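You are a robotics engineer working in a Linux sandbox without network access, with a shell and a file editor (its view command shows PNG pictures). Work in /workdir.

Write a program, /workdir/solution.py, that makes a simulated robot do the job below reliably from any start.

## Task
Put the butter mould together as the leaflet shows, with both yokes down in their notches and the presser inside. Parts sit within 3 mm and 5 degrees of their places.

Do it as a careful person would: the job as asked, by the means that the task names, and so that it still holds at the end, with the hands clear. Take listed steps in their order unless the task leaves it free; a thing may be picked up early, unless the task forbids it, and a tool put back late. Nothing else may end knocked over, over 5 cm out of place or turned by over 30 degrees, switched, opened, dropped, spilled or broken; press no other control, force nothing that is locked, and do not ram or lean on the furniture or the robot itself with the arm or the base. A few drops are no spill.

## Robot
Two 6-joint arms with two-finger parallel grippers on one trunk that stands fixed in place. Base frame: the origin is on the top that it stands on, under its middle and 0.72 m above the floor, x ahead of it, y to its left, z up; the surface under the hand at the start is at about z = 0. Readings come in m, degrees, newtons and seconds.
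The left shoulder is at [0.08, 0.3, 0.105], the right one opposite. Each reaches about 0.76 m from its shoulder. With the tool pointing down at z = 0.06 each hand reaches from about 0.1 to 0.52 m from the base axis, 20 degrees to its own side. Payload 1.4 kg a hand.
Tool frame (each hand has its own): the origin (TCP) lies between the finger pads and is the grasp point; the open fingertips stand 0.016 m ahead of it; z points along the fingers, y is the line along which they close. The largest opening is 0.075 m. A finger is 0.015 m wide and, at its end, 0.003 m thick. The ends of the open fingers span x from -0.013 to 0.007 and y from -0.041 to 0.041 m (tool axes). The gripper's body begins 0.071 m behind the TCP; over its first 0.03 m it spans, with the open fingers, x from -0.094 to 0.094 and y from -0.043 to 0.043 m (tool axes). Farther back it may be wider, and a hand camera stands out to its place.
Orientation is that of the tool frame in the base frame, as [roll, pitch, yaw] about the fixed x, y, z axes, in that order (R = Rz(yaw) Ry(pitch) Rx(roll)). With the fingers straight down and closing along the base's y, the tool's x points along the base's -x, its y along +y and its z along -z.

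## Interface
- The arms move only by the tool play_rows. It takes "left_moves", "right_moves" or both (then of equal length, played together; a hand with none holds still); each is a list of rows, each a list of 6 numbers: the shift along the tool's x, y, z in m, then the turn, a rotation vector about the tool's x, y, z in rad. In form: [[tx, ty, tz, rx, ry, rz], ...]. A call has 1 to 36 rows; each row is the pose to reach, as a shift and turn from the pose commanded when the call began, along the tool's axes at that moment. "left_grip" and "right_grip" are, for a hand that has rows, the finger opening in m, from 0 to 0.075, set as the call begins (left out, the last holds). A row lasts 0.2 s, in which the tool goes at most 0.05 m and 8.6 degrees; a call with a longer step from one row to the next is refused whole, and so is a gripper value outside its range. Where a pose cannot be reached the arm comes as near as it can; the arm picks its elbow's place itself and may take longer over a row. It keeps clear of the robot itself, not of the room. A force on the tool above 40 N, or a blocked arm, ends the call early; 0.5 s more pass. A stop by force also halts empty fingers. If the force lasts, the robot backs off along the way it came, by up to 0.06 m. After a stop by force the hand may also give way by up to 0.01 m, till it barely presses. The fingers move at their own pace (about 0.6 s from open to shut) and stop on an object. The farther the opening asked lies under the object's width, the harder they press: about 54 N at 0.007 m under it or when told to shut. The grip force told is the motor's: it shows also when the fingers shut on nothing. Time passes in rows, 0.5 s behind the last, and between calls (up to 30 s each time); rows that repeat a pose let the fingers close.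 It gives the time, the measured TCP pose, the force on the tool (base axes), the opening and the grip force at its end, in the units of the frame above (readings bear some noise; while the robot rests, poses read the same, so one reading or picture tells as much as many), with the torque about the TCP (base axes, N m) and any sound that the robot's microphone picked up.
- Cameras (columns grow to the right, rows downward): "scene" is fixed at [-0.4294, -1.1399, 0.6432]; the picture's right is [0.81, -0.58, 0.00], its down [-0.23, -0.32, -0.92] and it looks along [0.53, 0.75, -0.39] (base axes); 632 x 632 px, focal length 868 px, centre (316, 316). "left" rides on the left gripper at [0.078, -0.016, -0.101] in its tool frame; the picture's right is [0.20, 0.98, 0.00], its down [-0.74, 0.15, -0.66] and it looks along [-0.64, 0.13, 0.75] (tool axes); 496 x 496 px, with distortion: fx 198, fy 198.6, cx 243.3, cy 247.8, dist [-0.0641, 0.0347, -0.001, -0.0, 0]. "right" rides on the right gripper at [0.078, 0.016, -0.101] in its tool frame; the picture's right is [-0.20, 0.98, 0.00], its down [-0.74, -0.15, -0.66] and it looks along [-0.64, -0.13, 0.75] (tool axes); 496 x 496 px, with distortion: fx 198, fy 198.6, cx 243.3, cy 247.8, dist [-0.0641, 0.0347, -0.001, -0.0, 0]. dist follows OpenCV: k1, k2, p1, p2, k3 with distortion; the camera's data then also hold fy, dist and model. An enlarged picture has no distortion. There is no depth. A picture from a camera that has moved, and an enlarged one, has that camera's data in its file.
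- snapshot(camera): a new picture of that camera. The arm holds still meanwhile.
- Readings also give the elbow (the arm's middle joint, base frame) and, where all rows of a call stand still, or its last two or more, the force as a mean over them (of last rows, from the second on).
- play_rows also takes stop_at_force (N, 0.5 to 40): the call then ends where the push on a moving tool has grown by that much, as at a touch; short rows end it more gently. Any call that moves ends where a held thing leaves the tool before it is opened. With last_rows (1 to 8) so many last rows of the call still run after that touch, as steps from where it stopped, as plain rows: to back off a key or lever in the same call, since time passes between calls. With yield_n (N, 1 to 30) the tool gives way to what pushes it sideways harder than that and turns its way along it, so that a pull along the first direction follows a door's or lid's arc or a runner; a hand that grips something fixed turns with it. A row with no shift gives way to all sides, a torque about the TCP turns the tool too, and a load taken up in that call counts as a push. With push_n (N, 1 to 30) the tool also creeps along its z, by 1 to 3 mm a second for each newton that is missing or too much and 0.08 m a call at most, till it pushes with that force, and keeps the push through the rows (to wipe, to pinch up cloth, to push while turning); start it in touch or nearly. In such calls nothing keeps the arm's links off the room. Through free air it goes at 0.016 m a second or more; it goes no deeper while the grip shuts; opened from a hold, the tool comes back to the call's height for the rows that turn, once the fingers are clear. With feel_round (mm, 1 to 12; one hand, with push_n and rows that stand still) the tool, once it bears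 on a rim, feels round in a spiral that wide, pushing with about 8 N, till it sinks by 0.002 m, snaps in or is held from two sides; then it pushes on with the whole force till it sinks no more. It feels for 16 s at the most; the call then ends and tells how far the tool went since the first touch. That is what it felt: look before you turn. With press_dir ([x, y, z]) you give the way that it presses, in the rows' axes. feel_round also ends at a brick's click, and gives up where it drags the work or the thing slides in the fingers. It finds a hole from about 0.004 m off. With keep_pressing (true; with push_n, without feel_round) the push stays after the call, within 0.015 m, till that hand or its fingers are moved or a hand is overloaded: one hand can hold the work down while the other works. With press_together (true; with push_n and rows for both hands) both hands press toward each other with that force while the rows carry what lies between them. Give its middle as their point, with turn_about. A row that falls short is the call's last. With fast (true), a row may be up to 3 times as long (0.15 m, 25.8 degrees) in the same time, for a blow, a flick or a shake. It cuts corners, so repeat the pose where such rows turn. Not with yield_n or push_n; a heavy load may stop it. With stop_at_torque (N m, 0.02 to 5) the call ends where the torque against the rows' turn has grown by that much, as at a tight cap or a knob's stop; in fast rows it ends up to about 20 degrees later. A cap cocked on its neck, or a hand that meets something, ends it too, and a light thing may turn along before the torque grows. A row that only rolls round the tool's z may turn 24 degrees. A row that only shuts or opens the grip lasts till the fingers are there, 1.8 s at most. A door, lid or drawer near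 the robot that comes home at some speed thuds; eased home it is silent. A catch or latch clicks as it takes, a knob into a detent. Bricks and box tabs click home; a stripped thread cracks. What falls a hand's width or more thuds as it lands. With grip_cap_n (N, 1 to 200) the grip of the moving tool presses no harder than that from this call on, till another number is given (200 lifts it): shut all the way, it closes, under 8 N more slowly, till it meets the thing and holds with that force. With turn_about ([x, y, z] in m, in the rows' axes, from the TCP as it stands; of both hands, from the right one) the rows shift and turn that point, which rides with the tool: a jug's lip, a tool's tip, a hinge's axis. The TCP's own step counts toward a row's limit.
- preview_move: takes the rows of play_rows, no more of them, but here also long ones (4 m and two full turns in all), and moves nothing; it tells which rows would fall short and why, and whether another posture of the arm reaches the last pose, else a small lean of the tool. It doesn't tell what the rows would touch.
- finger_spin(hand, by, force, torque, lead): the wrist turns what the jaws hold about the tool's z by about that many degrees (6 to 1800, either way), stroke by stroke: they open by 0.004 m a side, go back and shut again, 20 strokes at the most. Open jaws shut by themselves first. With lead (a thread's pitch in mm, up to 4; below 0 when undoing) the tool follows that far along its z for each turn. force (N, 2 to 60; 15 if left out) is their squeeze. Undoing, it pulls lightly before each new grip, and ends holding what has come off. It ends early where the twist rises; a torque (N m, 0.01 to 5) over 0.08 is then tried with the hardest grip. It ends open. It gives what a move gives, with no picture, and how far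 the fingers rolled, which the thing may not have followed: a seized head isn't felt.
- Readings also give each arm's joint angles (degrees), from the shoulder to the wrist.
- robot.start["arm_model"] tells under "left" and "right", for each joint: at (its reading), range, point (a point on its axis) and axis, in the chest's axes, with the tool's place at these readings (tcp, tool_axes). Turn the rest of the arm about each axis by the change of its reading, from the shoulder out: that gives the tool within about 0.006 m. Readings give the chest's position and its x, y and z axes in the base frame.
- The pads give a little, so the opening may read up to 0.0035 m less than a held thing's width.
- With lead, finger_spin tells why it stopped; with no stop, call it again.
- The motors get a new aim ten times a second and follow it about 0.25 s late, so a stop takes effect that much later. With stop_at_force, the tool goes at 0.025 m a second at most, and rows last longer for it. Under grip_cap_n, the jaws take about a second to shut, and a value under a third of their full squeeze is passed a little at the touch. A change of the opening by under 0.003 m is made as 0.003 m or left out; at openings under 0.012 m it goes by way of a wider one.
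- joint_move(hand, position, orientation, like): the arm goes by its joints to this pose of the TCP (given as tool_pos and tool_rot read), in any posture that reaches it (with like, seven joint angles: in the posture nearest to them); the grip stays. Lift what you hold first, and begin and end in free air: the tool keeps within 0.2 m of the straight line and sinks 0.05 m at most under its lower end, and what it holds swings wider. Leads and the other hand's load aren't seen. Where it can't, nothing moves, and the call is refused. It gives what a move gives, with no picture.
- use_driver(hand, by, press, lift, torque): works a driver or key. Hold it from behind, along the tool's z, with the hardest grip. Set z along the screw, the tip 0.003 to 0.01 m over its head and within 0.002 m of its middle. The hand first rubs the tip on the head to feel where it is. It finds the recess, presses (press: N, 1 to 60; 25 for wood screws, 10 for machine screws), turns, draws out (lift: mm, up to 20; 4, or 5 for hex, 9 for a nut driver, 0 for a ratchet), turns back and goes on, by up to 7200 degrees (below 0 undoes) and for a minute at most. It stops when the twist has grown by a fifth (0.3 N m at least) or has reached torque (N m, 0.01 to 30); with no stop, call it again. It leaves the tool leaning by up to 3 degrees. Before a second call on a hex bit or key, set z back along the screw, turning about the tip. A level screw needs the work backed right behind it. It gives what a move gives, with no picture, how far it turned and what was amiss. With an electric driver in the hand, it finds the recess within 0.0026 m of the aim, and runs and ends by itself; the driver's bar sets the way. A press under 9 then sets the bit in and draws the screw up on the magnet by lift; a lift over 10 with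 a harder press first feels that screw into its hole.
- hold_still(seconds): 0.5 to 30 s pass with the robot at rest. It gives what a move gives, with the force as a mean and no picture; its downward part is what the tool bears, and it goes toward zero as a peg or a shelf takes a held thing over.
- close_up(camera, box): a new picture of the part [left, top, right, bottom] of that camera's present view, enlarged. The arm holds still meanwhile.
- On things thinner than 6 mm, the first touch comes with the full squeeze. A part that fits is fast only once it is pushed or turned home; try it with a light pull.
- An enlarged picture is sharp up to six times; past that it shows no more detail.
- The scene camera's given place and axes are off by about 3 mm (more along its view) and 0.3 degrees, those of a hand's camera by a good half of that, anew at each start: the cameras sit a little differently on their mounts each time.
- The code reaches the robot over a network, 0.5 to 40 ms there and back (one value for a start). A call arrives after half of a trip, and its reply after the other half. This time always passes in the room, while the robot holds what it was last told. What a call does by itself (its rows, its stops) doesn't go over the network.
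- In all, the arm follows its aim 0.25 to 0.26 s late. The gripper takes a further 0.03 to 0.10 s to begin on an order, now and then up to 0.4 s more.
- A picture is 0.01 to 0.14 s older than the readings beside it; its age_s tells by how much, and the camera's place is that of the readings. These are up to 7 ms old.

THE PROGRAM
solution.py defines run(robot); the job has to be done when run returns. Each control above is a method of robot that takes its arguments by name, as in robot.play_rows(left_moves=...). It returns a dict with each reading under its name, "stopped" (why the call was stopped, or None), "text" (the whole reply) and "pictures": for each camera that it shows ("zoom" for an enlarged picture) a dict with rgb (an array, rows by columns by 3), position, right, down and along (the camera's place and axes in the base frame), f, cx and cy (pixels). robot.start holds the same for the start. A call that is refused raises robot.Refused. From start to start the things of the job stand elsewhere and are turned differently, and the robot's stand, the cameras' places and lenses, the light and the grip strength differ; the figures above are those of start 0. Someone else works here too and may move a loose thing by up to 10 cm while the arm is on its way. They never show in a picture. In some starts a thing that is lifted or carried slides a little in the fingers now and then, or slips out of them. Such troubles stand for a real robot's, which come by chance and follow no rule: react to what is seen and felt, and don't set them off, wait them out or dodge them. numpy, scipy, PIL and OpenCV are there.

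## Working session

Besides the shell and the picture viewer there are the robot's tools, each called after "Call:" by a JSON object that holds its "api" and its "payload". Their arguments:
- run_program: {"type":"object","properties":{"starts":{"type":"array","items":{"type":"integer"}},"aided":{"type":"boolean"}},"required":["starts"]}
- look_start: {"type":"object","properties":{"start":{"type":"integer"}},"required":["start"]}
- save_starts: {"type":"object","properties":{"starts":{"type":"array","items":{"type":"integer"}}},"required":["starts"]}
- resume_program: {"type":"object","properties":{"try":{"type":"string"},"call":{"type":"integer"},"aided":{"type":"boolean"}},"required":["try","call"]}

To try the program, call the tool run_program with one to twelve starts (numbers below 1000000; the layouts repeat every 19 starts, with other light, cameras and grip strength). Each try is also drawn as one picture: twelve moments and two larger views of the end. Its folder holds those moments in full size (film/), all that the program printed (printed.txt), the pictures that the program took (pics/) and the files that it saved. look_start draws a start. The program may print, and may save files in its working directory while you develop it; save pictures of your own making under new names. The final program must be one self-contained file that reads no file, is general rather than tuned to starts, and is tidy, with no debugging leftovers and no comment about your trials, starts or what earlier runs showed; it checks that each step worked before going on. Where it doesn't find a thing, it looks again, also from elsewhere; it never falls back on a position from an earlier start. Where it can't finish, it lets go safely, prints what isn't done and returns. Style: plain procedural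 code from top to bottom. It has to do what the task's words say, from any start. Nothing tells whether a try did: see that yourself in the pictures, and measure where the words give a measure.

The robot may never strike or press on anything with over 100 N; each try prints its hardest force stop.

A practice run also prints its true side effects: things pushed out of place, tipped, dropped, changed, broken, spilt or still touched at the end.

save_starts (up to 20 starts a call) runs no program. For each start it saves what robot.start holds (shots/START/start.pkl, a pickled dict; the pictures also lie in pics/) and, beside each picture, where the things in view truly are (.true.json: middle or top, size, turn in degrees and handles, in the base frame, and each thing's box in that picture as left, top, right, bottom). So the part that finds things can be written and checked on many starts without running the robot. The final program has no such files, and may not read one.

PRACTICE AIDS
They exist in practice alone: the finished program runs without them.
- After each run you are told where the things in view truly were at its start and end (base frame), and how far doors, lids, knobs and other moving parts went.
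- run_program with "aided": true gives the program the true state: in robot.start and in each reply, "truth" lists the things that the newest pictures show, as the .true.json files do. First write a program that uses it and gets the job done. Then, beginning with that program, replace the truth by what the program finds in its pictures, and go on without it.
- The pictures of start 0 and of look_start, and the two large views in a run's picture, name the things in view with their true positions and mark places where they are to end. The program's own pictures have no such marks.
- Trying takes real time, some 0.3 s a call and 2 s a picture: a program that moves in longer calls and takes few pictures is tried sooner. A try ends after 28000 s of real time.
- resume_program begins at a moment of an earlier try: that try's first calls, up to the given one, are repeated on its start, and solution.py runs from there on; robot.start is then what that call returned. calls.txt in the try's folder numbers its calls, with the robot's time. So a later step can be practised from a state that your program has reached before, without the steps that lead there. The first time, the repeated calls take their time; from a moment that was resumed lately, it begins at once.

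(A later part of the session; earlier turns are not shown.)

Call:
{"api": "run_program", "payload": {"starts": [6025,6026,6027,6028,6029,6030,6031,6032,6033,6034,6035,6036], "aided": true}}

```text
start 6025: the program ran to its end; ended at 597 s after 302 calls; force stops 0; side effects: none; picture: runs/063_start6025/film.png
truly, at the start (base frame, m): carved mould base middle [0.299, -0.201, 0.011], turned -135.0 degrees; mould side middle [0.345, 0.118, 0.046], turned 0.0 degrees; mould end middle [0.325, -0.334, 0.046], turned -90.0 degrees; mould yoke middle [0.168, 0.181, 0.019], turned 124.0 degrees; mould side middle [0.345, 0.062, 0.046], turned 0.0 degrees; mould end middle [0.325, -0.386, 0.046], turned -90.0 degrees; mould yoke middle [0.349, -0.02, 0.019], turned -122.0 degrees; butter presser middle [0.303, -0.484, 0.05], turned -167.0 degrees; leaflet middle [0.58, -0.271, 0.133], turned -84.0 degrees; cream crock middle [0.685, 0.35, 0.075], turned -90.0 degrees; butter crock middle [0.695, -0.61, 0.045], turned -90.0 degrees
truly, at the end (base frame, m): carved mould base middle [0.299, -0.204, 0.011], turned -136.0 degrees; mould side middle [0.324, -0.229, 0.05], turned -136.0 degrees; mould end middle [0.256, -0.245, 0.05], turned -136.0 degrees; mould yoke middle [0.243, -0.258, 0.076], turned -135.0 degrees; mould side middle [0.274, -0.178, 0.05], turned 44.0 degrees; mould end middle [0.342, -0.161, 0.05], turned -136.0 degrees; mould yoke middle [0.355, -0.149, 0.076], turned -136.0 degrees; butter presser middle [0.298, -0.203, 0.072], turned -136.0 degrees
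[44] Setback: side 2 has left the fingers
[302] The mould is put together.

start 6026: the program ran to its end; ended at 743 s after 368 calls; force stops 0; side effects: none; picture: runs/063_start6026/film.png
truly, at the start (base frame, m): carved mould base middle [0.278, -0.187, 0.011], turned -140.0 degrees; mould side middle [0.345, 0.018, 0.046], turned 0.0 degrees; mould end middle [0.325, -0.434, 0.046], turned -90.0 degrees; mould yoke middle [0.314, 0.086, 0.019], turned -107.0 degrees; mould side middle [0.345, -0.038, 0.046], turned 0.0 degrees; mould end middle [0.325, -0.486, 0.046], turned -90.0 degrees; mould yoke middle [0.486, 0.122, 0.019], turned -144.0 degrees; butter presser middle [0.53, -0.467, 0.05], turned 65.0 degrees; cream crock middle [0.685, 0.25, 0.075], turned -90.0 degrees
truly, at the end (base frame, m): carved mould base middle [0.277, -0.185, 0.011], turned -140.0 degrees; mould side middle [0.301, -0.213, 0.05], turned -140.0 degrees; mould end middle [0.324, -0.146, 0.05], turned -141.0 degrees; mould yoke middle [0.338, -0.135, 0.076], turned -140.0 degrees; mould side middle [0.255, -0.157, 0.05], turned 39.0 degrees; mould end middle [0.231, -0.223, 0.05], turned -141.0 degrees; mould yoke middle [0.218, -0.234, 0.076], turned -140.0 degrees; butter presser middle [0.276, -0.185, 0.072], turned 39.0 degrees
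[248] Setback: yoke 2 has left the fingers
[357] Setback: presser has left the fingers
[368] The mould is put together.

start 6027: the program ran to its end; ended at 600 s after 308 calls; force stops 0; side effects: none; picture: runs/063_start6027/film.png
truly, at the start (base frame, m): carved mould base middle [0.34, -0.151, 0.011], turned -122.0 degrees; mould side middle [0.295, 0.068, 0.046], turned 0.0 degrees; mould end middle [0.275, -0.384, 0.046], turned -90.0 degrees; mould yoke middle [0.274, 0.156, 0.019], turned 98.0 degrees; mould side middle [0.295, 0.012, 0.046], turned 0.0 degrees; mould end middle [0.275, -0.436, 0.046], turned -90.0 degrees; mould yoke middle [0.265, 0.275, 0.019], turned 53.0 degrees; butter presser middle [0.431, -0.403, 0.05], turned 112.0 degrees; leaflet middle [0.62, -0.19, 0.133], turned -94.0 degrees; cream crock middle [0.635, 0.3, 0.075], turned -90.0 degrees; butter crock middle [0.645, -0.66, 0.045], turned -90.0 degrees
truly, at the end (base frame, m): carved mould base middle [0.338, -0.151, 0.011], turned -123.0 degrees; mould side middle [0.368, -0.171, 0.05], turned -123.0 degrees; mould end middle [0.305, -0.202, 0.05], turned -123.0 degrees; mould yoke middle [0.38, -0.086, 0.076], turned 57.0 degrees; mould side middle [0.308, -0.132, 0.05], turned 57.0 degrees; mould end middle [0.37, -0.1, 0.05], turned 57.0 degrees; mould yoke middle [0.296, -0.217, 0.076], turned -123.0 degrees; butter presser middle [0.337, -0.152, 0.072], turned 57.0 degrees
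[103] Setback: end 1 has left the fingers
[308] The mould is put together.

start 6028: the program ran to its end; ended at 977 s after 450 calls; force stops 0; side effects: none; picture: runs/063_start6028/film.png
truly, at the start (base frame, m): carved mould base middle [0.236, 0.029, 0.011], turned 15.0 degrees; mould side middle [0.345, 0.268, 0.046], turned 0.0 degrees; mould end middle [0.325, -0.184, 0.046], turned -90.0 degrees; mould yoke middle [0.213, 0.345, 0.019], turned 89.0 degrees; mould side middle [0.345, 0.212, 0.046], turned 0.0 degrees; mould end middle [0.325, -0.236, 0.046], turned -90.0 degrees; mould yoke middle [0.444, -0.033, 0.019], turned -179.0 degrees; butter presser middle [0.237, -0.408, 0.05], turned 47.0 degrees; leaflet middle [0.615, 0.016, 0.133], turned -97.0 degrees; butter crock middle [0.695, -0.46, 0.045], turned -90.0 degrees; cream crock middle [0.685, 0.5, 0.075], turned -90.0 degrees
truly, at the end (base frame, m): carved mould base middle [0.235, 0.024, 0.011], turned 15.0 degrees; mould side middle [0.244, -0.011, 0.05], turned -165.0 degrees; mould end middle [0.177, 0.009, 0.05], turned 15.0 degrees; mould yoke middle [0.31, 0.044, 0.076], turned -165.0 degrees; mould side middle [0.225, 0.059, 0.05], turned 15.0 degrees; mould end middle [0.293, 0.04, 0.05], turned 15.0 degrees; mould yoke middle [0.16, 0.004, 0.076], turned -165.0 degrees; butter presser middle [0.235, 0.025, 0.072], turned -165.0 degrees
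[53] Setback: side 2 did not go home
[65] Setback: side 2 has left the fingers
[188] Setback: end 2 has left the fingers
[205] Setback: end 2 is not between the fingers
[215] Setback: end 2 is not between the fingers
[227] Setback: end 2 is not between the fingers
[237] Setback: end 2 is not between the fingers
[249] Setback: end 2 is not between the fingers
[259] Setback: end 2 is not between the fingers
[269] Setback: end 2 is not between the fingers
[278] Setback: end 2 is not between the fingers
[439] Setback: presser has left the fingers
[450] The mould is put together.

start 6029: the program ran to its end; ended at 605 s after 322 calls; force stops 0; side effects: none; picture: runs/063_start6029/film.png
truly, at the start (base frame, m): carved mould base middle [0.396, -0.184, 0.011], turned -129.0 degrees; mould side middle [0.345, 0.068, 0.046], turned 0.0 degrees; mould end middle [0.325, -0.384, 0.046], turned -90.0 degrees; mould yoke middle [0.47, 0.238, 0.019], turned 111.0 degrees; mould side middle [0.345, 0.012, 0.046], turned 0.0 degrees; mould end middle [0.325, -0.436, 0.046], turned -90.0 degrees; mould yoke middle [0.346, 0.124, 0.019], turned 95.0 degrees; butter presser middle [0.349, -0.586, 0.05], turned 72.0 degrees; leaflet middle [0.648, -0.266, 0.133], turned -85.0 degrees; cream crock middle [0.685, 0.3, 0.075], turned -90.0 degrees
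truly, at the end (base frame, m): carved mould base middle [0.396, -0.189, 0.011], turned -129.0 degrees; mould side middle [0.423, -0.212, 0.05], turned -129.0 degrees; mould end middle [0.357, -0.236, 0.05], turned -129.0 degrees; mould yoke middle [0.346, -0.25, 0.076], turned -129.0 degrees; mould side middle [0.367, -0.166, 0.05], turned 51.0 degrees; mould end middle [0.433, -0.143, 0.05], turned -129.0 degrees; mould yoke middle [0.445, -0.129, 0.076], turned 51.0 degrees; butter presser middle [0.394, -0.19, 0.072], turned 50.0 degrees
[99] Setback: side 1 has left the fingers
[322] The mould is put together.

start 6030: the program ran to its end; ended at 829 s after 318 calls; force stops 0; side effects: none; picture: runs/063_start6030/film.png
truly, at the start (base frame, m): carved mould base middle [0.25, -0.216, 0.011], turned 164.0 degrees; mould side middle [0.295, 0.018, 0.046], turned 0.0 degrees; mould end middle [0.275, -0.434, 0.046], turned -90.0 degrees; mould yoke middle [0.346, 0.202, 0.019], turned -80.0 degrees; mould side middle [0.295, -0.038, 0.046], turned 0.0 degrees; mould end middle [0.275, -0.486, 0.046], turned -90.0 degrees; mould yoke middle [0.392, -0.097, 0.019], turned 74.0 degrees; butter presser middle [0.329, -0.575, 0.05], turned -160.0 degrees; cream crock middle [0.635, 0.25, 0.075], turned -90.0 degrees; leaflet middle [0.571, -0.348, 0.133], turned -88.0 degrees
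truly, at the end (base frame, m): carved mould base middle [0.252, -0.217, 0.011], turned 164.0 degrees; mould side middle [0.242, -0.252, 0.05], turned 164.0 degrees; mould end middle [0.31, -0.234, 0.05], turned -16.0 degrees; mould yoke middle [0.184, -0.183, 0.09], turned 174.0 degrees; mould side middle [0.262, -0.183, 0.05], turned -16.0 degrees; mould end middle [0.194, -0.201, 0.05], turned -16.0 degrees; mould yoke middle [0.327, -0.239, 0.076], turned 164.0 degrees; butter presser middle [0.329, -0.575, 0.05], turned -160.0 degrees
[226] Setback: yoke 2 has left the fingers
[240] Setback: yoke 2 is not seen where it should be
[248] Setback: yoke 2 is not seen where it should be
[256] Setback: yoke 2 is not seen where it should be
[264] Setback: yoke 2 is not seen where it should be
[272] Setback: yoke 2 is not seen where it should be
[280] Setback: yoke 2 is not seen where it should be
[287] Setback: yoke 2 is not seen where it should be
[294] Setback: yoke 2 is not seen where it should be
[302] Setback: yoke 2 is not seen where it should be
[310] Setback: yoke 2 is not seen where it should be
[317] Setback: yoke 2 is not seen where it should be
[318] Not done: yoke 2, presser

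start 6031: the program ran to its end; ended at 916 s after 425 calls; force stops 0; side effects: none; picture: runs/063_start6031/film.png
truly, at the start (base frame, m): carved mould base middle [0.319, -0.154, 0.011], turned 117.0 degrees; mould side middle [0.345, 0.118, 0.046], turned 0.0 degrees; mould end middle [0.325, -0.334, 0.046], turned -90.0 degrees; mould yoke middle [0.148, 0.163, 0.019], turned -57.0 degrees; mould side middle [0.345, 0.062, 0.046], turned 0.0 degrees; mould end middle [0.325, -0.386, 0.046], turned -90.0 degrees; mould yoke middle [0.443, 0.243, 0.019], turned -61.0 degrees; butter presser middle [0.326, -0.543, 0.05], turned 92.0 degrees; cream crock middle [0.685, 0.35, 0.075], turned -90.0 degrees; leaflet middle [0.658, -0.111, 0.133], turned -100.0 degrees; butter crock middle [0.695, -0.61, 0.045], turned -90.0 degrees
truly, at the end (base frame, m): carved mould base middle [0.317, -0.149, 0.011], turned 116.0 degrees; mould side middle [0.285, -0.165, 0.05], turned 116.0 degrees; mould end middle [0.291, -0.095, 0.05], turned -64.0 degrees; mould yoke middle [0.284, -0.079, 0.076], turned -64.0 degrees; mould side middle [0.35, -0.133, 0.05], turned -64.0 degrees; mould end middle [0.343, -0.203, 0.05], turned -64.0 degrees; mould yoke middle [0.351, -0.219, 0.076], turned 116.0 degrees; butter presser middle [0.318, -0.15, 0.072], turned 116.0 degrees
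[47] Setback: side 2 has left the fingers
[146] Setback: end 2 has left the fingers
[197] Setback: end 2 has not found both housings
[224] Setback: end 2 has not found both housings
[414] Setback: presser has left the fingers
[425] The mould is put together.

start 6032: the program ran to its end; ended at 949 s after 412 calls; force stops 0; side effects: none; picture: runs/063_start6032/film.png
truly, at the start (base frame, m): carved mould base middle [0.231, -0.067, 0.011], turned -161.0 degrees; mould side middle [0.345, 0.168, 0.046], turned 0.0 degrees; mould end middle [0.325, -0.284, 0.046], turned -90.0 degrees; mould yoke middle [0.337, 0.252, 0.019], turned -76.0 degrees; mould side middle [0.345, 0.112, 0.046], turned 0.0 degrees; mould end middle [0.325, -0.336, 0.046], turned -90.0 degrees; mould yoke middle [0.309, 0.331, 0.019], turned 131.0 degrees; butter presser middle [0.437, -0.157, 0.05], turned 92.0 degrees; cream crock middle [0.685, 0.4, 0.075], turned -90.0 degrees; leaflet middle [0.637, 0.01, 0.133], turned -77.0 degrees; butter crock middle [0.695, -0.56, 0.045], turned -90.0 degrees
truly, at the end (base frame, m): carved mould base middle [0.23, -0.066, 0.011], turned -163.0 degrees; mould side middle [0.219, -0.032, 0.05], turned 17.0 degrees; mould end middle [0.173, -0.084, 0.05], turned 17.0 degrees; mould yoke middle [0.155, -0.089, 0.076], turned -163.0 degrees; mould side middle [0.241, -0.101, 0.05], turned -163.0 degrees; mould end middle [0.287, -0.048, 0.05], turned 17.0 degrees; mould yoke middle [0.304, -0.043, 0.076], turned 17.0 degrees; butter presser middle [0.229, -0.067, 0.072], turned -163.0 degrees
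[96] Setback: side 2 has left the fingers
[199] Setback: yoke 1 has left the fingers
[213] Setback: yoke 1 is not between the fingers
[253] Setback: yoke 1 is not between the fingers
[265] Setback: yoke 1 is not between the fingers
[278] Setback: yoke 1 is not between the fingers
[289] Setback: yoke 1 is not between the fingers
[296] Setback: yoke 1 is not seen where it should be
[302] Setback: yoke 1 is not seen where it should be
[308] Setback: yoke 1 is not seen where it should be
[315] Setback: yoke 1 is not seen where it should be
[323] Setback: yoke 1 is not between the fingers
[335] Setback: yoke 1 is not between the fingers
[412] The mould is put together.

start 6033: the program ran to its end; ended at 818 s after 376 calls; force stops 0; side effects: none; picture: runs/063_start6033/film.png
truly, at the start (base frame, m): carved mould base middle [0.35, -0.279, 0.011], turned -55.0 degrees; mould side middle [0.295, 0.018, 0.046], turned 0.0 degrees; mould end middle [0.275, -0.434, 0.046], turned -90.0 degrees; mould yoke middle [0.392, 0.077, 0.019], turned -76.0 degrees; mould side middle [0.295, -0.038, 0.046], turned 0.0 degrees; mould end middle [0.275, -0.486, 0.046], turned -90.0 degrees; mould yoke middle [0.227, 0.156, 0.019], turned -179.0 degrees; butter presser middle [0.349, -0.623, 0.05], turned 8.0 degrees; leaflet middle [0.576, -0.373, 0.133], turned -90.0 degrees; cream crock middle [0.635, 0.25, 0.075], turned -90.0 degrees
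truly, at the end (base frame, m): carved mould base middle [0.347, -0.281, 0.011], turned -55.0 degrees; mould side middle [0.317, -0.302, 0.05], turned 125.0 degrees; mould end middle [0.312, -0.232, 0.05], turned -55.0 degrees; mould yoke middle [0.391, -0.346, 0.076], turned -55.0 degrees; mould side middle [0.376, -0.26, 0.05], turned -55.0 degrees; mould end middle [0.381, -0.331, 0.05], turned 125.0 degrees; mould yoke middle [0.302, -0.217, 0.076], turned 125.0 degrees; butter presser middle [0.345, -0.281, 0.072], turned 125.0 degrees
[109] Setback: end 2 has left the fingers
[206] Setback: end 2 has not found both housings
[310] Setback: yoke 2 has left the fingers
[376] The mould is put together.

start 6034: the program ran to its end; ended at 525 s after 269 calls; force stops 0; side effects: none; picture: runs/063_start6034/film.png
truly, at the start (base frame, m): carved mould base middle [0.429, -0.135, 0.011], turned 175.0 degrees; mould side middle [0.345, 0.168, 0.046], turned 0.0 degrees; mould end middle [0.325, -0.284, 0.046], turned -90.0 degrees; mould yoke middle [0.359, 0.266, 0.019], turned 176.0 degrees; mould side middle [0.345, 0.112, 0.046], turned 0.0 degrees; mould end middle [0.325, -0.336, 0.046], turned -90.0 degrees; mould yoke middle [0.21, -0.036, 0.019], turned 84.0 degrees; butter presser middle [0.243, -0.546, 0.05], turned -10.0 degrees; cream crock middle [0.685, 0.4, 0.075], turned -90.0 degrees; leaflet middle [0.678, -0.115, 0.133], turned -93.0 degrees; butter crock middle [0.695, -0.56, 0.045], turned -90.0 degrees
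truly, at the end (base frame, m): carved mould base middle [0.431, -0.136, 0.011], turned 175.0 degrees; mould side middle [0.428, -0.172, 0.05], turned 175.0 degrees; mould end middle [0.465, -0.141, 0.06], turned -52.0 degrees; mould yoke middle [0.359, 0.266, 0.019], turned 176.0 degrees; mould side middle [0.435, -0.1, 0.05], turned -5.0 degrees; mould end middle [0.371, -0.131, 0.05], turned -5.0 degrees; mould yoke middle [0.21, -0.036, 0.019], turned 84.0 degrees; butter presser middle [0.243, -0.546, 0.05], turned -10.0 degrees
[158] Setback: end 1 has left the fingers
[171] Setback: end 1 is not between the fingers
[180] Setback: end 1 is not between the fingers
[192] Setback: end 1 is not between the fingers
[201] Setback: end 1 is not between the fingers
[210] Setback: end 1 is not between the fingers
[220] Setback: end 1 is not between the fingers
[229] Setback: end 1 is not between the fingers
[237] Setback: end 1 is not between the fingers
[247] Setback: end 1 is not between the fingers
[257] Setback: end 1 is not between the fingers
[266] Setback: end 1 is not between the fingers
[269] Not done: end 1, yoke 1, yoke 2, presser

start 6035: the program ran to its end; ended at 882 s after 439 calls; force stops 0; side effects: none; picture: runs/063_start6035/film.png
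truly, at the start (base frame, m): carved mould base middle [0.386, -0.007, 0.011], turned -29.0 degrees; mould side middle [0.345, 0.268, 0.046], turned 0.0 degrees; mould end middle [0.325, -0.184, 0.046], turned -90.0 degrees; mould yoke middle [0.138, 0.438, 0.019], turned 82.0 degrees; mould side middle [0.345, 0.212, 0.046], turned 0.0 degrees; mould end middle [0.325, -0.236, 0.046], turned -90.0 degrees; mould yoke middle [0.326, 0.374, 0.019], turned -25.0 degrees; butter presser middle [0.303, -0.376, 0.05], turned 55.0 degrees; butter crock middle [0.695, -0.46, 0.045], turned -90.0 degrees; cream crock middle [0.685, 0.5, 0.075], turned -90.0 degrees; leaflet middle [0.675, 0.05, 0.133], turned -95.0 degrees
truly, at the end (base frame, m): carved mould base middle [0.381, -0.007, 0.011], turned -29.0 degrees; mould side middle [0.398, 0.025, 0.05], turned -29.0 degrees; mould end middle [0.433, -0.036, 0.05], turned -29.0 degrees; mould yoke middle [0.312, 0.031, 0.076], turned 151.0 degrees; mould side middle [0.363, -0.038, 0.05], turned 151.0 degrees; mould end middle [0.328, 0.022, 0.05], turned -29.0 degrees; mould yoke middle [0.449, -0.045, 0.076], turned 151.0 degrees; butter presser middle [0.38, -0.007, 0.072], turned 151.0 degrees
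[167] Setback: end 1 has left the fingers
[218] Setback: end 1 has not found both housings
[258] Setback: end 1 has not found both housings
[425] Setback: presser has left the fingers
[439] The mould is put together.

start 6036: the program ran to its end; ended at 713 s after 337 calls; force stops 0; side effects: none; picture: runs/063_start6036/film.png
truly, at the start (base frame, m): carved mould base middle [0.317, 0.002, 0.011], turned 126.0 degrees; mould side middle [0.345, 0.268, 0.046], turned 0.0 degrees; mould end middle [0.325, -0.184, 0.046], turned -90.0 degrees; mould yoke middle [0.408, 0.413, 0.019], turned 63.0 degrees; mould side middle [0.345, 0.212, 0.046], turned 0.0 degrees; mould end middle [0.325, -0.236, 0.046], turned -90.0 degrees; mould yoke middle [0.247, 0.159, 0.019], turned 77.0 degrees; butter presser middle [0.389, -0.37, 0.05], turned -35.0 degrees; leaflet middle [0.652, -0.102, 0.133], turned -79.0 degrees; butter crock middle [0.695, -0.46, 0.045], turned -90.0 degrees; cream crock middle [0.685, 0.5, 0.075], turned -90.0 degrees
truly, at the end (base frame, m): carved mould base middle [0.317, 0.001, 0.011], turned 125.0 degrees; mould side middle [0.287, -0.02, 0.05], turned 125.0 degrees; mould end middle [0.282, 0.05, 0.05], turned -55.0 degrees; mould yoke middle [0.361, -0.063, 0.076], turned -55.0 degrees; mould side middle [0.346, 0.021, 0.05], turned -55.0 degrees; mould end middle [0.351, -0.049, 0.05], turned -55.0 degrees; mould yoke middle [0.272, 0.065, 0.076], turned 125.0 degrees; butter presser middle [0.316, 0.001, 0.072], turned -55.0 degrees
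[127] Setback: end 2 has left the fingers
[141] Setback: end 2 is not between the fingers
[295] Setback: yoke 1 has left the fingers
[324] Setback: presser has left the fingers
[337] The mould is put together.
```

```bash
cd /workdir && ls dev src && wc -l src/*.py && cat dev/build.sh && ls runs | tail -20
```

```text
dev:
R.pkl
__pycache__
a.png
arm_err.py
b.png
build.sh
counter
crop.py
debug.py
debug_build_056.py
dim_base.png
dim_end.png
dim_pres.png
dim_side.png
dim_yoke.png
dims.py
dropkinds
ed.py
err.pkl
f0.png
f1.png
f10.png
f11.png
f12.png
f13.png
f14.png
f15.png
f16.png
f17.png
f18.png
f2.png
f3.png
f4.png
f5.png
f6.png
f7.png
f8.png
f9.png
fd_cache.py
fd_lib.py
fitdropkinds
kin0.py
l0.png
l13.png
l2.png
l7.png
lg.sh
lib.py
m.py
m0.png
m1.png
m2.png
measure.py
mont.py
overlay.py
reach.py
rect.py
resume_from
rule.pkl
sheet.py
solution_033.py
solution_036.py
solution_043.py
solution_053.py
src_v1
src_v10
src_v11
src_v12
src_v2
src_v3
src_v4
src_v5
src_v6
src_v7
src_v8
src_v9
t1.py
t2.py
t_a.py
t_c.py
t_cache.py
t_drift.py
t_err.py
t_face.py
t_fd1.py
t_fd2.py
t_fd3.py
t_fd4.py
t_fd5.py
t_fd6.py
t_fd7.py
t_find.py
t_g.py
t_hit.py
t_leaf.py
t_lie.py
t_lock.py
t_lock2.py
t_lock3.py
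t_loop.py
t_own.py
t_plan.py
t_post.py
t_prof.py
t_push.py
t_r.py
t_reg.py
t_replay.py
t_res.py
t_route.py
t_rule.py
t_seek.py
t_slack.py
t_slide.py
t_tone2.py
t_tumble.py
t_tumble2.py
t_turn.py
t_turn2.py
t_turn3.py
t_upd.py
t_x.py
t_yreach.py
tones.py
tr.sh
tumble.py
unused.py
vis0.py
x_deep.py
x_dropdata.py
x_drops.py
x_dropstop.py
x_endtest.py
x_fitdrops.py
x_miss.py
x_nudge.py
x_probe.py
x_pull.py
x_recover.py
x_resume.py
x_survey.py
x_text.py
x_yoke2.py
x_yoke3.py
x_yoketest.py
yokeways
yokeways.old

src:
a_geom.py
b_vision.py
c_motion.py
d_plan.py
e_job.py
f_steps.py
   317 src/a_geom.py
   764 src/b_vision.py
   188 src/c_motion.py
   402 src/d_plan.py
   112 src/e_job.py
   472 src/f_steps.py
  2255 total
#!/bin/sh
# usage: build.sh [extra files]  -> solution.py
cd /workdir; cat src/*.py "$@" > solution.py; python3 -m py_compile solution.py && wc -l solution.py
062_start7029
062_start7030
062_start7031
062_start7032
062_start7033
062_start7034
062_start7035
062_start7036
063_start6025
063_start6026
063_start6027
063_start6028
063_start6029
063_start6030
063_start6031
063_start6032
063_start6033
063_start6034
063_start6035
063_start6036
```

```bash
cd /workdir && cat src/e_job.py
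```

```text
# ------------------------------------------------------------------ survey

SOUGHT = ("base", "side rack", "end rack", "leaflet", "presser", "yoke 1", "yoke 2")
STATIONS = ([("scene", 0)] + [(hand, outward) for hand in HANDS for outward in (-50, -15, 25)]
            + [(hand, outward) for hand in HANDS for outward in (-70, -32, 5, 50)])


def raised_joints(arm, outward):
    """The hand high above the bench, swung out to its own side by this many degrees."""
    return np.array([outward * np.sign(arm["foot"][1, 3]), -5, 92, 82, 0, 0]) * DEG


def travel(state, arm, goal, opening=None):
    if not np.isfinite(goal).all():
        raise Setback(f"the {arm['hand']} arm does not reach")
    path = route(state, arm, goal, max(arm["width"], opening or 0))
    glide(state, arm, path, 0.55 if arm["load"] else 0.8, opening)


def swing(state, arm, outward):
    goal = raised_joints(arm, outward)
    if norm(arm["q"] - goal) < 10 * DEG:
        return
    if state["surveyed"]:
        travel(state, arm, goal)
    else:
        glide(state, arm, [np.r_[arm["q"][0], goal[1:]], goal], 0.8)


def parking(lens, arm):
    """The outward swing, well out of the way, at which the arm hides least of the bench from the scene camera."""
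    sights = corners([np.linspace(0.15, 0.5, 8), np.linspace(-0.55, 0.35, 19), [0.03]]) - lens["position"]
    sights /= norm(sights, axis=1, keepdims=True)

    def hidden(outward):
        middles, radii = arm_balls(arm, raised_joints(arm, outward), 0.05)
        return (norm(np.cross(sights[:, None], middles - lens["position"]), axis=2) < radii).any(1).mean()

    return min((70, 85, 100, 110), key=lambda outward: hidden(outward) + outward / 2000)


def park(state, but=None):
    for hand, arm in state["arms"].items():
        if hand != but:
            swing(state, arm, parking(state["lenses"]["scene"], arm))


def go_to(state, arm, tool, opening=None):
    """With the other arm out of the way, take the tool to a pose."""
    park(state, arm["hand"])
    travel(state, arm, motor_joints(state["belief"], arm, tool).clip(JOINT_LOW, JOINT_HIGH), opening)


def visit(state, camera, outward):
    park(state, camera)
    if camera in HANDS:
        swing(state, state["arms"][camera], outward + state["setbacks"] * state["rng"].uniform(-2, 2))
    return look(state, camera)


def survey(state):
    """Look over the bench afresh, from the scene camera and both hands, till the hands have seen all its things."""
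    state.update(belief=new_belief(state["arms"]), lost=set(SOUGHT), trusted={"scene"}, bare=False, covered=False)
    unseen = set(SOUGHT) - {"leaflet"}
    for count, (camera, outward) in enumerate(STATIONS, 1):
        view = visit(state, camera, outward)
        if camera in state["trusted"] - {"scene"}:
            unseen -= view["confirms"]
            note_bench(state, view)
        for name in unseen & view["denies"] & (state["lost"] | set(FIXED)):
            forget(state["belief"], name)
            state["lost"].add(name)
        if camera not in state["trusted"] or "leaflet" in state["lost"]:
            look(state, "scene")
        if count >= 7 and not unseen and "leaflet" not in state["lost"] and state["trusted"] >= set(HANDS):
            state["surveyed"] = True
            return
    raise Setback("the things on the bench were not all found")


def overlook(state, spot):
    """Look down on a spot from one of the sides that a hand can get to."""
    tools = np.array([at(*spot[:2] / MM, 190) @ turn(y=180 + tilt, z=about) @ at(back) for about, tilt, back in
                      itertools.product(range(0, 360, 30), (-15, 0, 15), (-20, 50))])
    costs = {hand: path_cost(state, arm, tools[:, None], 0.075) + 2 * state["rng"].random(len(tools))
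             for hand, arm in state["arms"].items()}
    hand = min(HANDS, key=lambda hand: costs[hand].min())
    if not np.isfinite(costs[hand].min()):
        return look(state, "scene", spot)
    go_to(state, state["arms"][hand], tools[costs[hand].argmin()])
    return look(state, hand)


def seek(state, name):
    """Look for a thing from above where it was last or seems to be, and from all around, till a view bears it out."""
    state["hint"].pop(name, None)
    stations = [None, STATIONS[0], None, None, *STATIONS[1:7], None, None, *STATIONS[7:], None, None]
    for count, station in enumerate(stations):
        if name not in state["lost"]:
            view = overlook(state, state["near"][name])
        elif station:
            view = visit(state, *station)
        elif name in state["hint"]:
            view = overlook(state, state["hint"][name])
            state["hint"].pop(name)
        else:
            view = overlook(state, state["near"][name] + state["rng"].normal(size=3) * min(count, 4) * 15 * MM)
        if name in view["confirms"]:
            return
    raise Setback(f"{name} is not found")
```

```bash
cd /workdir && cat src/f_steps.py
```

```text
# ------------------------------------------------- taking and setting down

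def slide(state, arm, tools, pace=0.15):
    """Move slowly through these poses of the tool, as far as they are in reach."""
    path = motor_joints(state["belief"], arm, np.array(tools))
    glide(state, arm, [arm["q"], *path[np.isfinite(path).all(1)].clip(JOINT_LOW, JOINT_HIGH)], pace)


def rise(state, arm, height):
    tool = true_tool(state["belief"], arm, arm["q"])
    slide(state, arm, [at(z=height * share) @ tool for share in (0.2, 0.4, 0.7, 1)], 0.2)


def withdraw(state, arm):
    """Take the hand, with what it holds, straight up out of whatever it is in."""
    height = SAFE_HEIGHT - lowest(state, arm, arm["q"])
    if height > 5 * MM:
        relax(state, arm)
        rise(state, arm, height / MM)


def expect(state, arm, names):
    """Look with the hand's camera, if need be also with the scene's, and make sure that these things have not gone."""
    before = standing(state["belief"])
    view = look(state, arm["hand"])
    seen = set(view["confirms"])
    if not seen >= set(names):
        seen |= look(state, "scene", true_tool(state["belief"], arm, arm["q"])[:3, 3])["confirms"]
    now = standing(state["belief"])
    for name in names:
        if name in now and norm((now[name] - before[name])[:3, 3]) > 20 * MM:
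            raise Setback(f"{name} has been moved")
        if name not in seen:
            raise Setback(f"{name} is not seen where it should be")
    return view


def on_mould(state, name):
    """Whether the middle of a loose part is over the base."""
    middle = inv(state["belief"]["pose"]["base"]) @ state["belief"]["pose"][name] @ shape_of(name)["middle"]
    return (np.abs(middle[:2, 3]) < SHAPES["base"]["bounds"][:2, 1]).all()


def check_lie(state, view, name):
    """Make sure that a part lies the way that is believed; if not, put the belief right."""
    def support(pose):
        trial = copy.deepcopy(state["belief"])
        trial["pose"][name] = pose
        return match(trial, view, [name], state["rng"])[1][name]

    believed = state["belief"]["pose"][name]
    count, share = support(believed)
    for pose in look_alikes(name, believed):
        rests = abs(bottom_of(name, pose) - bottom_of(name, believed)) < 3 * MM
        rival_count, rival_share = support(pose)
        if rests and rival_share > 0.75 and rival_count * (rival_share - 0.6) > count * (share - 0.6) + 12:
            put(state["belief"], name, pose, spread(2, 2, 2, 1, 1, 1))
            raise Setback(f"{name} faces the other way")
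    if share < 0.6 and search_tumbled(state, view, name):
        raise Setback(f"{name} lies in another way")


def pick(state, arm, name, hold):
    """Take a part in this grasp and lift it."""
    arm["thickness"], arm["opening"] = jaws(kind_of(name), hold)

    def tools():
        return descent(name, state["belief"]["pose"][name], hold)

    up = inv(tools()[-1])[:3, 2]
    upright = spin(1, np.arctan2(up[0], up[2]))

    go_to(state, arm, tools()[0], arm["opening"])
    view = expect(state, arm, [name])
    if not on_mould(state, name):
        check_lie(state, view, name)
    settle(state, arm, tools()[0], upright, (2, 2, 6, 1, 2, 1))
    if arm["opening"] - arm["thickness"] < 12 * MM:
        slide(state, arm, tools()[1:3])
        expect(state, arm, [name])
        settle(state, arm, tools()[2], upright, (1, 0.8, 2, 1, 2, 1))
        slide(state, arm, tools()[3:], 0.08)
    else:
        slide(state, arm, tools()[1:])
    if name in look(state, arm["hand"])["denies"]:
        raise Setback(f"{name} is not between the fingers")
    settle(state, arm, tools()[-1], upright, (2, 0.8, 1.5, 0.7, 1.5, 0.7))
    relax(state, arm)
    set_fingers(state, arm, 0)
    if not is_holding(arm):
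        set_fingers(state, arm, arm["opening"])
        raise Setback(f"the fingers did not close on {name}")
    pose = inv(true_tool(state["belief"], arm, arm["q"])) @ state["belief"]["pose"][name]
    doubt = spread(0, 1.5, 0, 0.6, 0, 0.6, inv(pose)) + held_spread(name, pose, 1.2)
    put(state["belief"], name, pose, doubt, arm["hand"])
    arm["load"], arm["tried"] = name, []
    rise(state, arm, 40)
    expect(state, arm, [name])


def take_as_seated(state, name, seat):
    """Believe a part to sit in this place on the base, with the play that it has there."""
    state["seat"][name] = seat
    put(state["belief"], name, seat, seated_spread(name), "base")


def let_go(state, arm, seat=None):
    """Open the hand on a part that stands on the bench or in this place on the base, and rise clear of it."""
    name, belief = arm["load"], state["belief"]
    relax(state, arm)
    if seat is None:
        pose = squared(name, held_pose(state, arm))
        put(belief, name, pose, lying_spread(pose, 3, 3))
    else:
        take_as_seated(state, name, seat)
    arm["load"] = None
    set_fingers(state, arm, arm["opening"])
    if seat is None:
        tool = true_tool(belief, arm, arm["q"])
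        slide(state, arm, [tool @ at(z=-back) for back in (10, 20, 35)], 0.2)
    rise(state, arm, RISE[kind_of(name)] if seat is not None else 30)
    state["lost"].add(name)
    state["near"][name] = standing(belief)[name][:3, 3]
    look(state, arm["hand"])
    look(state, "scene", state["near"][name])


def stand_down(state, arm, onward):
    """Set the part in the hand down on the bench, where one of the onward grasps can take it."""
    name = arm["load"]
    spot = best_spot(state, arm, name, inv(state["belief"]["pose"][name])[None], [0], onward)[2]
    if spot is None:
        raise Setback(f"there is no room to set {name} down")

    def tools():
        return approach(kind_of(name), spot @ inv(state["belief"]["pose"][name]))

    go_to(state, arm, tools()[1])
    if name not in look(state, arm["hand"])["confirms"]:
        look(state, "scene", spot[:3, 3])
    slide(state, arm, [tools()[2], at(z=8) @ tools()[3]])
    underside = state["belief"]["pose"][name] @ inv(spot) @ at(*spot[:2, 3] / MM)
    settle(state, arm, at(z=8) @ tools()[3], underside, (5, 5, 4, 0.7, 0.7, 4))
    slide(state, arm, [at(z=-6) @ tools()[3]], 0.07)
    let_go(state, arm)


def nudge(state, name):
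    """Push a part that no grasp gets at out into the open."""
    arm, tools = choose_push(state, name)
    if arm is None:
        state["lost"].add(name)
        raise Setback(f"there is no way to get at {name}")
    go_to(state, arm, tools[0], 0)
    expect(state, arm, [name])
    slide(state, arm, tools[1:3])
    settle(state, arm, tools[2], np.eye(4), (4, 4, 2, 5, 5, 5))
    state["near"][name] = tools[-1, :3, 3] * [1, 1, 0]
    forget(state["belief"], name)
    state["lost"].add(name)
    slide(state, arm, tools[3:], 0.12)


# ----------------------------------------------------------------- fitting

def seat_error(pose, seat):
    """How far a part in the base's frame is from a place: mm at its middle, and degrees."""
    middle = at(z=30)
    error = twist_of(inv(seat @ middle) @ pose @ middle)
    return error[:3] / MM, error[3:] / DEG


def lead_along(state, arm, poses, forces):
    """Lead the part in the hand through these poses in the robot's frame, pressing it down with these forces."""
    held = state["belief"]["pose"][arm["load"]]
    path = motor_joints(state["belief"], arm, poses @ inv(held))
    if not np.isfinite(path).all():
        raise Setback(f"the {arm['hand']} arm does not reach")
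    play(state, arm, leading(arm, path + [force * pressing(arm, q, held) for q, force in zip(path, forces)]))


def lower(state, arm, height):
    """Lead the part in the hand straight down from where it is to this height."""
    pose = held_pose(state, arm)
    poses = [levelled(pose, z) for z in np.linspace(pose[2, 3], height, 7)[1:]]
    lead_along(state, arm, np.array(poses), np.linspace(0, 1, 6))


def look_at_fit(state, arm):
    """Look at the mould after the part in the hand has been pushing against it."""
    belief = state["belief"]
    widen(belief, "base", lying_spread(belief["pose"]["base"], 4, 2))
    for side in seated(state, "side"):
        take_as_seated(state, side, state["seat"][side])
    seen = look(state, arm["hand"])["confirms"]
    look(state, "scene", held_pose(state, arm)[:3, 3])
    state["lost"] -= seen


def leans(state, seat):
    """How many degrees the sides lean outward: the one ahead of a place across the mould, and the one behind it."""
    poses = [inv(seat) @ state["belief"]["pose"][side] for side in seated(state, "side")]
    ahead, behind = sorted(poses, key=lambda pose: -pose[0, 3])
    return ahead[0, 2] / DEG, -behind[0, 2] / DEG


def find_housings(state, arm, seat):
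    """Wag each edge of the end in the hand along its side, midway between the two, till both have closed on it."""
    aside, splay = 0, 5
    for sweep in (3, 3, 4, 4, 5, 5, None):
        look_at_fit(state, arm)
        ahead, behind = leans(state, seat)
        if ahead + behind < 1.3:
            # If it leaves a housing on its way down, it has to come back up before it wedges the sides apart.
            lower(state, arm, seat[2, 3] + 34 * MM)
            look_at_fit(state, arm)
            if sum(leans(state, seat)) < splay:
                return
            splay += 1
            rise(state, arm, 22)
        if sweep is None:
            raise Setback(f"{arm['load']} has not found both housings")
        # A side that leans as far as it can is wedged in its groove, and tells nothing of where the middle is.
        aside = np.clip(aside - 0.5 * (ahead * (ahead < 4.3) - behind * (behind < 4.3)), -2.5, 2.5)
        wagging = [at(aside + s * 33.4, 0, 52) @ turn(z=sweep * np.sin(phase)) @ at(-s * 33.4)
                   for s in BOTH for phase in np.linspace(0, 2 * np.pi, 17)[1:]]
        lead_along(state, arm, state["belief"]["pose"]["base"] @ seat @ wagging, np.zeros(len(wagging)))


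def press_home(state, arm, floor):
    """Lower the part in the hand straight down from where it is, and rock it gently at the bottom."""
    start = held_pose(state, arm)
    for _ in range(6):
        top = held_pose(state, arm)[2, 3]
        if top < floor + 8 * MM:
            break
        lower(state, arm, max(top - 20 * MM, floor + 3 * MM))
        if held_pose(state, arm)[2, 3] > top - 2 * MM or norm((held_pose(state, arm) - start)[:2, 3]) > 8 * MM:
            break
    pose = held_pose(state, arm)
    rocking = [turn(1.5 * np.sin(a), 1.5 * np.sin(a + 1.6) * (0 < a < 6)) for a in np.linspace(0, 2 * np.pi, 9)]
    lead_along(state, arm, levelled(pose, max(floor, pose[2, 3] - 8 * MM)) @ rocking, np.linspace(3, 8, 9))
    relax(state, arm)


def held_firmly(state, arm):
    """Whether the grasp will do for fitting. A part that has slid to the fingertips turns between them, or falls."""
    return inv(state["belief"]["pose"][arm["load"]])[2, 3] < HIGHEST_GRASP[kind_of(arm["load"])] * MM


def fit(state, arm, seat, same, mirror):
    """Lead the part in the hand along its way into its place, and make sure that it is down in it."""
    name = arm["load"]
    kind = kind_of(name)
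    start = seat @ way_of(kind, mirror)[0][0] @ same
    point = same @ at(*np.multiply(WAYS[kind][0], (*mirror, 1)))
    above = max(SAFE_HEIGHT - start[2, 3] - 10 * MM, 0) / MM

    def hovering(height=0):
        return at(z=height) @ state["belief"]["pose"]["base"] @ start @ inv(state["belief"]["pose"][name])

    go_to(state, arm, hovering(above))
    if above:
        expect(state, arm, ["base", name])
        slide(state, arm, [hovering(above * share) for share in (0.7, 0.4, 0.2, 0)], 0.2)
    expect(state, arm, ["base", name])
    look(state, "scene", held_pose(state, arm)[:3, 3])
    for _ in range(3):
        before = arm["q"]
        error = settle(state, arm, hovering(), state["belief"]["pose"][name] @ point, (1.5, 1, 3, 1, 0.7, 0.4))
        if norm(arm["q"] - before) < 1.5 * DEG:
            break
        expect(state, arm, ["base", name])
    if error > 3:
        raise Setback(f"{name} could not be lined up")
    if not held_firmly(state, arm):
        raise Setback(f"{name} has slid in the fingers")
    poses, forces = way_of(kind, mirror, True)
    lead_along(state, arm, state["belief"]["pose"]["base"] @ seat @ poses @ same, forces)
    if kind == "end":
        find_housings(state, arm, seat @ same)
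    press_home(state, arm, seat[2, 3])
    look_at_fit(state, arm)
    shift, lean = seat_error(inv(state["belief"]["pose"]["base"]) @ held_pose(state, arm), seat @ same)
    if "base" in state["lost"] or norm(shift[:2]) > 5 or abs(shift[2]) > 5 or abs(lean[1]) > 3:
        raise Setback(f"{name} did not go home")


def deliver(state, arm):
    """Put the part in the hand into its place; or stand it down for a new grasp, at the latest after two tries."""
    name = arm["load"]
    if len(arm["tried"]) < 2 and held_firmly(state, arm):
        choices, costs = fitting_costs(state, arm, name, inv(state["belief"]["pose"][name])[None], 15)
        costs = costs[:, 0] + [2 * arm["tried"].count(index) for index in range(len(choices))]
        if kind_of(name) == "yoke":
            # The first leg draws its side upright; the second needs its side to be so already.
            costs += [0.4 * max(leans(state, seat)[mirror[0] > 0], 0) for seat, _, mirror in choices]
        if np.isfinite(costs.min()):
            arm["tried"].append(costs.argmin())
            seat, same, mirror = choices[costs.argmin()]
            fit(state, arm, seat, same, mirror)
            let_go(state, arm, seat @ same)
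            return
    stand_down(state, arm, onward_costs(state, name))


# ----------------------------------------------------------------- the job

def missing(state):
    """The parts that are not in their places, in the leaflet's order."""
    return [name for kind in SEATS for name in THINGS if kind_of(name) == kind and name not in seated(state, kind)]


def check_seated(state, name):
    """Look for a part that was not seen after it was let go; if no view shows it in its place, take it to be loose."""
    try:
        seek(state, name)
    except Setback:
        put(state["belief"], name, standing(state["belief"])[name], spread(2, 2, 5, 2, 2, 2))
        raise


def gather_sights(state, name, spot):
    """Look for a lost part from several sides. Gives the views, and the poses in the base's frame that they suggest."""
    sights, poses = [], []
    for station in (None, STATIONS[0], None, None):
        view = visit(state, *station) if station else overlook(state, spot)
        belief = state["belief"]
        if name in belief["pose"]:
            poses.append(inv(belief["pose"]["base"]) @ belief["pose"][name])
            forget(belief, name)
            state["lost"].add(name)
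        add_backdrop(belief, view)
        sights.append((copy.deepcopy(belief), view))
    return sights, poses


def seek_on_mould(state, name, dropped):
    """Find out if a part that left the fingers at this pose has fallen into its place, or is caught on the mould.

    Wood on wood shows too faintly for any one view to tell, so several views have to agree.
    """
    last, middle, rng = inv(state["belief"]["pose"]["base"]) @ dropped, shape_of(name)["middle"], state["rng"]
    if norm(last[:2, 3]) > 0.13:
        return
    seat = min(free_seats(state, kind_of(name)), key=lambda seat: norm((seat - last)[:2, 3]))
    sights, poses = gather_sights(state, name, dropped[:3, 3])
    poses += [levelled(pose, z) for pose in (seat, last) for z in np.arange(seat[2, 3], last[2, 3] + 8 * MM, 12 * MM)]
    if kind_of(name) == "yoke":
        poses += [levelled(last, seat[2, 3]) @ at(z=30) @ turn(x=tilt) @ at(z=-22) for tilt in (-60, -25, 25, 60)]
    # In its place the presser shows little of itself, and at the top the mould's rim passes for its plate.
    seat_share, caught_share = (0.4, 0.65) if name == "presser" else (0.65, 0.5)
    spreads = spread(5, 5, 5, 7, 4, 5, middle), spread(*[0.7] * 6, middle)
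    matches = [matched_through(sights, name, pose, spreads, rng) for pose in poses]
    caught = [(worth, pose) for worth, shown, share, pose in matches if shown > 0.25 and share > caught_share]
    rival, pose = max(caught, key=lambda option: option[0], default=(-np.inf, None))
    worth, _, share, _ = matched_through(sights, name, seat, [seated_spread(name)], rng)
    if share > seat_share and worth > rival - 0.035:
        take_as_seated(state, name, seat)
    elif caught:
        put(state["belief"], name, state["belief"]["pose"]["base"] @ pose, spread(*[1.5] * 6, middle))
    else:
        return
    state["lost"].remove(name)


def inspect(state):
    """Look down on the finished mould. If that raises no doubt, take the hands away and give True."""
    view = overlook(state, state["belief"]["pose"]["base"][:3, 3])
    state["lost"] |= view["denies"] & {"yoke 1", "yoke 2", "presser"} - view["confirms"]
    if "base" not in view["confirms"] or state["lost"]:
        return False
    park(state)
    return True


def go_on(state):
    """Take the next step from how things stand. True when there is none left."""
    for arm in state["arms"].values():
        withdraw(state, arm)
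    if not state["surveyed"]:
        survey(state)
    names = missing(state)
    names = [name for name in names if kind_of(name) == kind_of(names[0])]
    busy = [arm for arm in state["arms"].values() if arm["load"]]
    unseen = [name for kind in SEATS for name in seated(state, kind) if name in state["lost"]]
    fallen = [name for name in THINGS if name not in state["belief"]["pose"]]
    if state["dropped"]:
        seek_on_mould(state, *state["dropped"].popitem())
    elif fallen or "base" in state["lost"]:
        seek(state, [*fallen, "base"][0])
    elif names and not busy and state["lost"] >= set(names):
        seek(state, names[0])
    elif unseen:
        check_seated(state, unseen[0])
    elif busy and busy[0]["load"] in names:
        deliver(state, busy[0])
    elif busy:
        stand_down(state, busy[0], onward_costs(state, busy[0]["load"]))
    elif names:
        names = [name for name in names if name not in state["lost"]]
        names = [name for name in names if on_mould(state, name)] or names
        choice = choose_grasp(state, names)
        if choice:
            pick(state, *choice)
        else:
            nudge(state, names[0])
    else:
        return inspect(state)
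    return False


def new_state(robot):
    arms = {hand: new_arm(robot.start, hand) for hand in HANDS}
    state = {"robot": robot, "arms": arms, "belief": new_belief(arms), "rng": np.random.default_rng(0),
             "lenses": robot.start["pictures"], "surveyed": False, "near": {}, "hint": {}, "seat": {},
             "dropped": {}, "tried": [], "setbacks": 0}
    for arm in arms.values():
        anchor(state, arm)
    return state


def work(state):
    """Go on step by step, till all is done or setbacks keep coming without any gain."""
    fewest = len(THINGS)
    for _ in range(140):
        try:
            if go_on(state):
                return True
        except Exception as trouble:
            print(f"Setback: {trouble}")
            state["setbacks"] += 1
        if len(missing(state)) < fewest:
            fewest, state["setbacks"] = len(missing(state)), 0
        if state["setbacks"] > 11:
            break
    return False


def put_away(state, arm):
    """Stand what the hand holds on the bench; failing that, lower it where it is till it touches, and let go."""
    try:
        withdraw(state, arm)
        stand_down(state, arm, {arm["hand"]: grasps(kind_of(arm["load"]))[1]})
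    except Exception:
        if arm["load"]:
            points = moved(held_pose(state, arm), shape_of(arm["load"])["skin"])
            rise(state, arm, (lookup(relief(state["belief"]), relief_cells(points)) - points[:, 2]).max() / MM)
            let_go(state, arm)


def give_up(state):
    """Leave the bench safely, with empty hands."""
    for arm in state["arms"].values():
        try:
            if arm["load"]:
                put_away(state, arm)
            withdraw(state, arm)
            park(state, *set(HANDS) - {arm["hand"]})
        except Exception as trouble:
            print(f"Setback: {trouble}")


def run(robot):
    state = new_state(robot)
    if work(state):
        print("The mould is put together.")
    else:
        give_up(state)
        print("Not done:", ", ".join(missing(state)) or "the last check of the mould")
```

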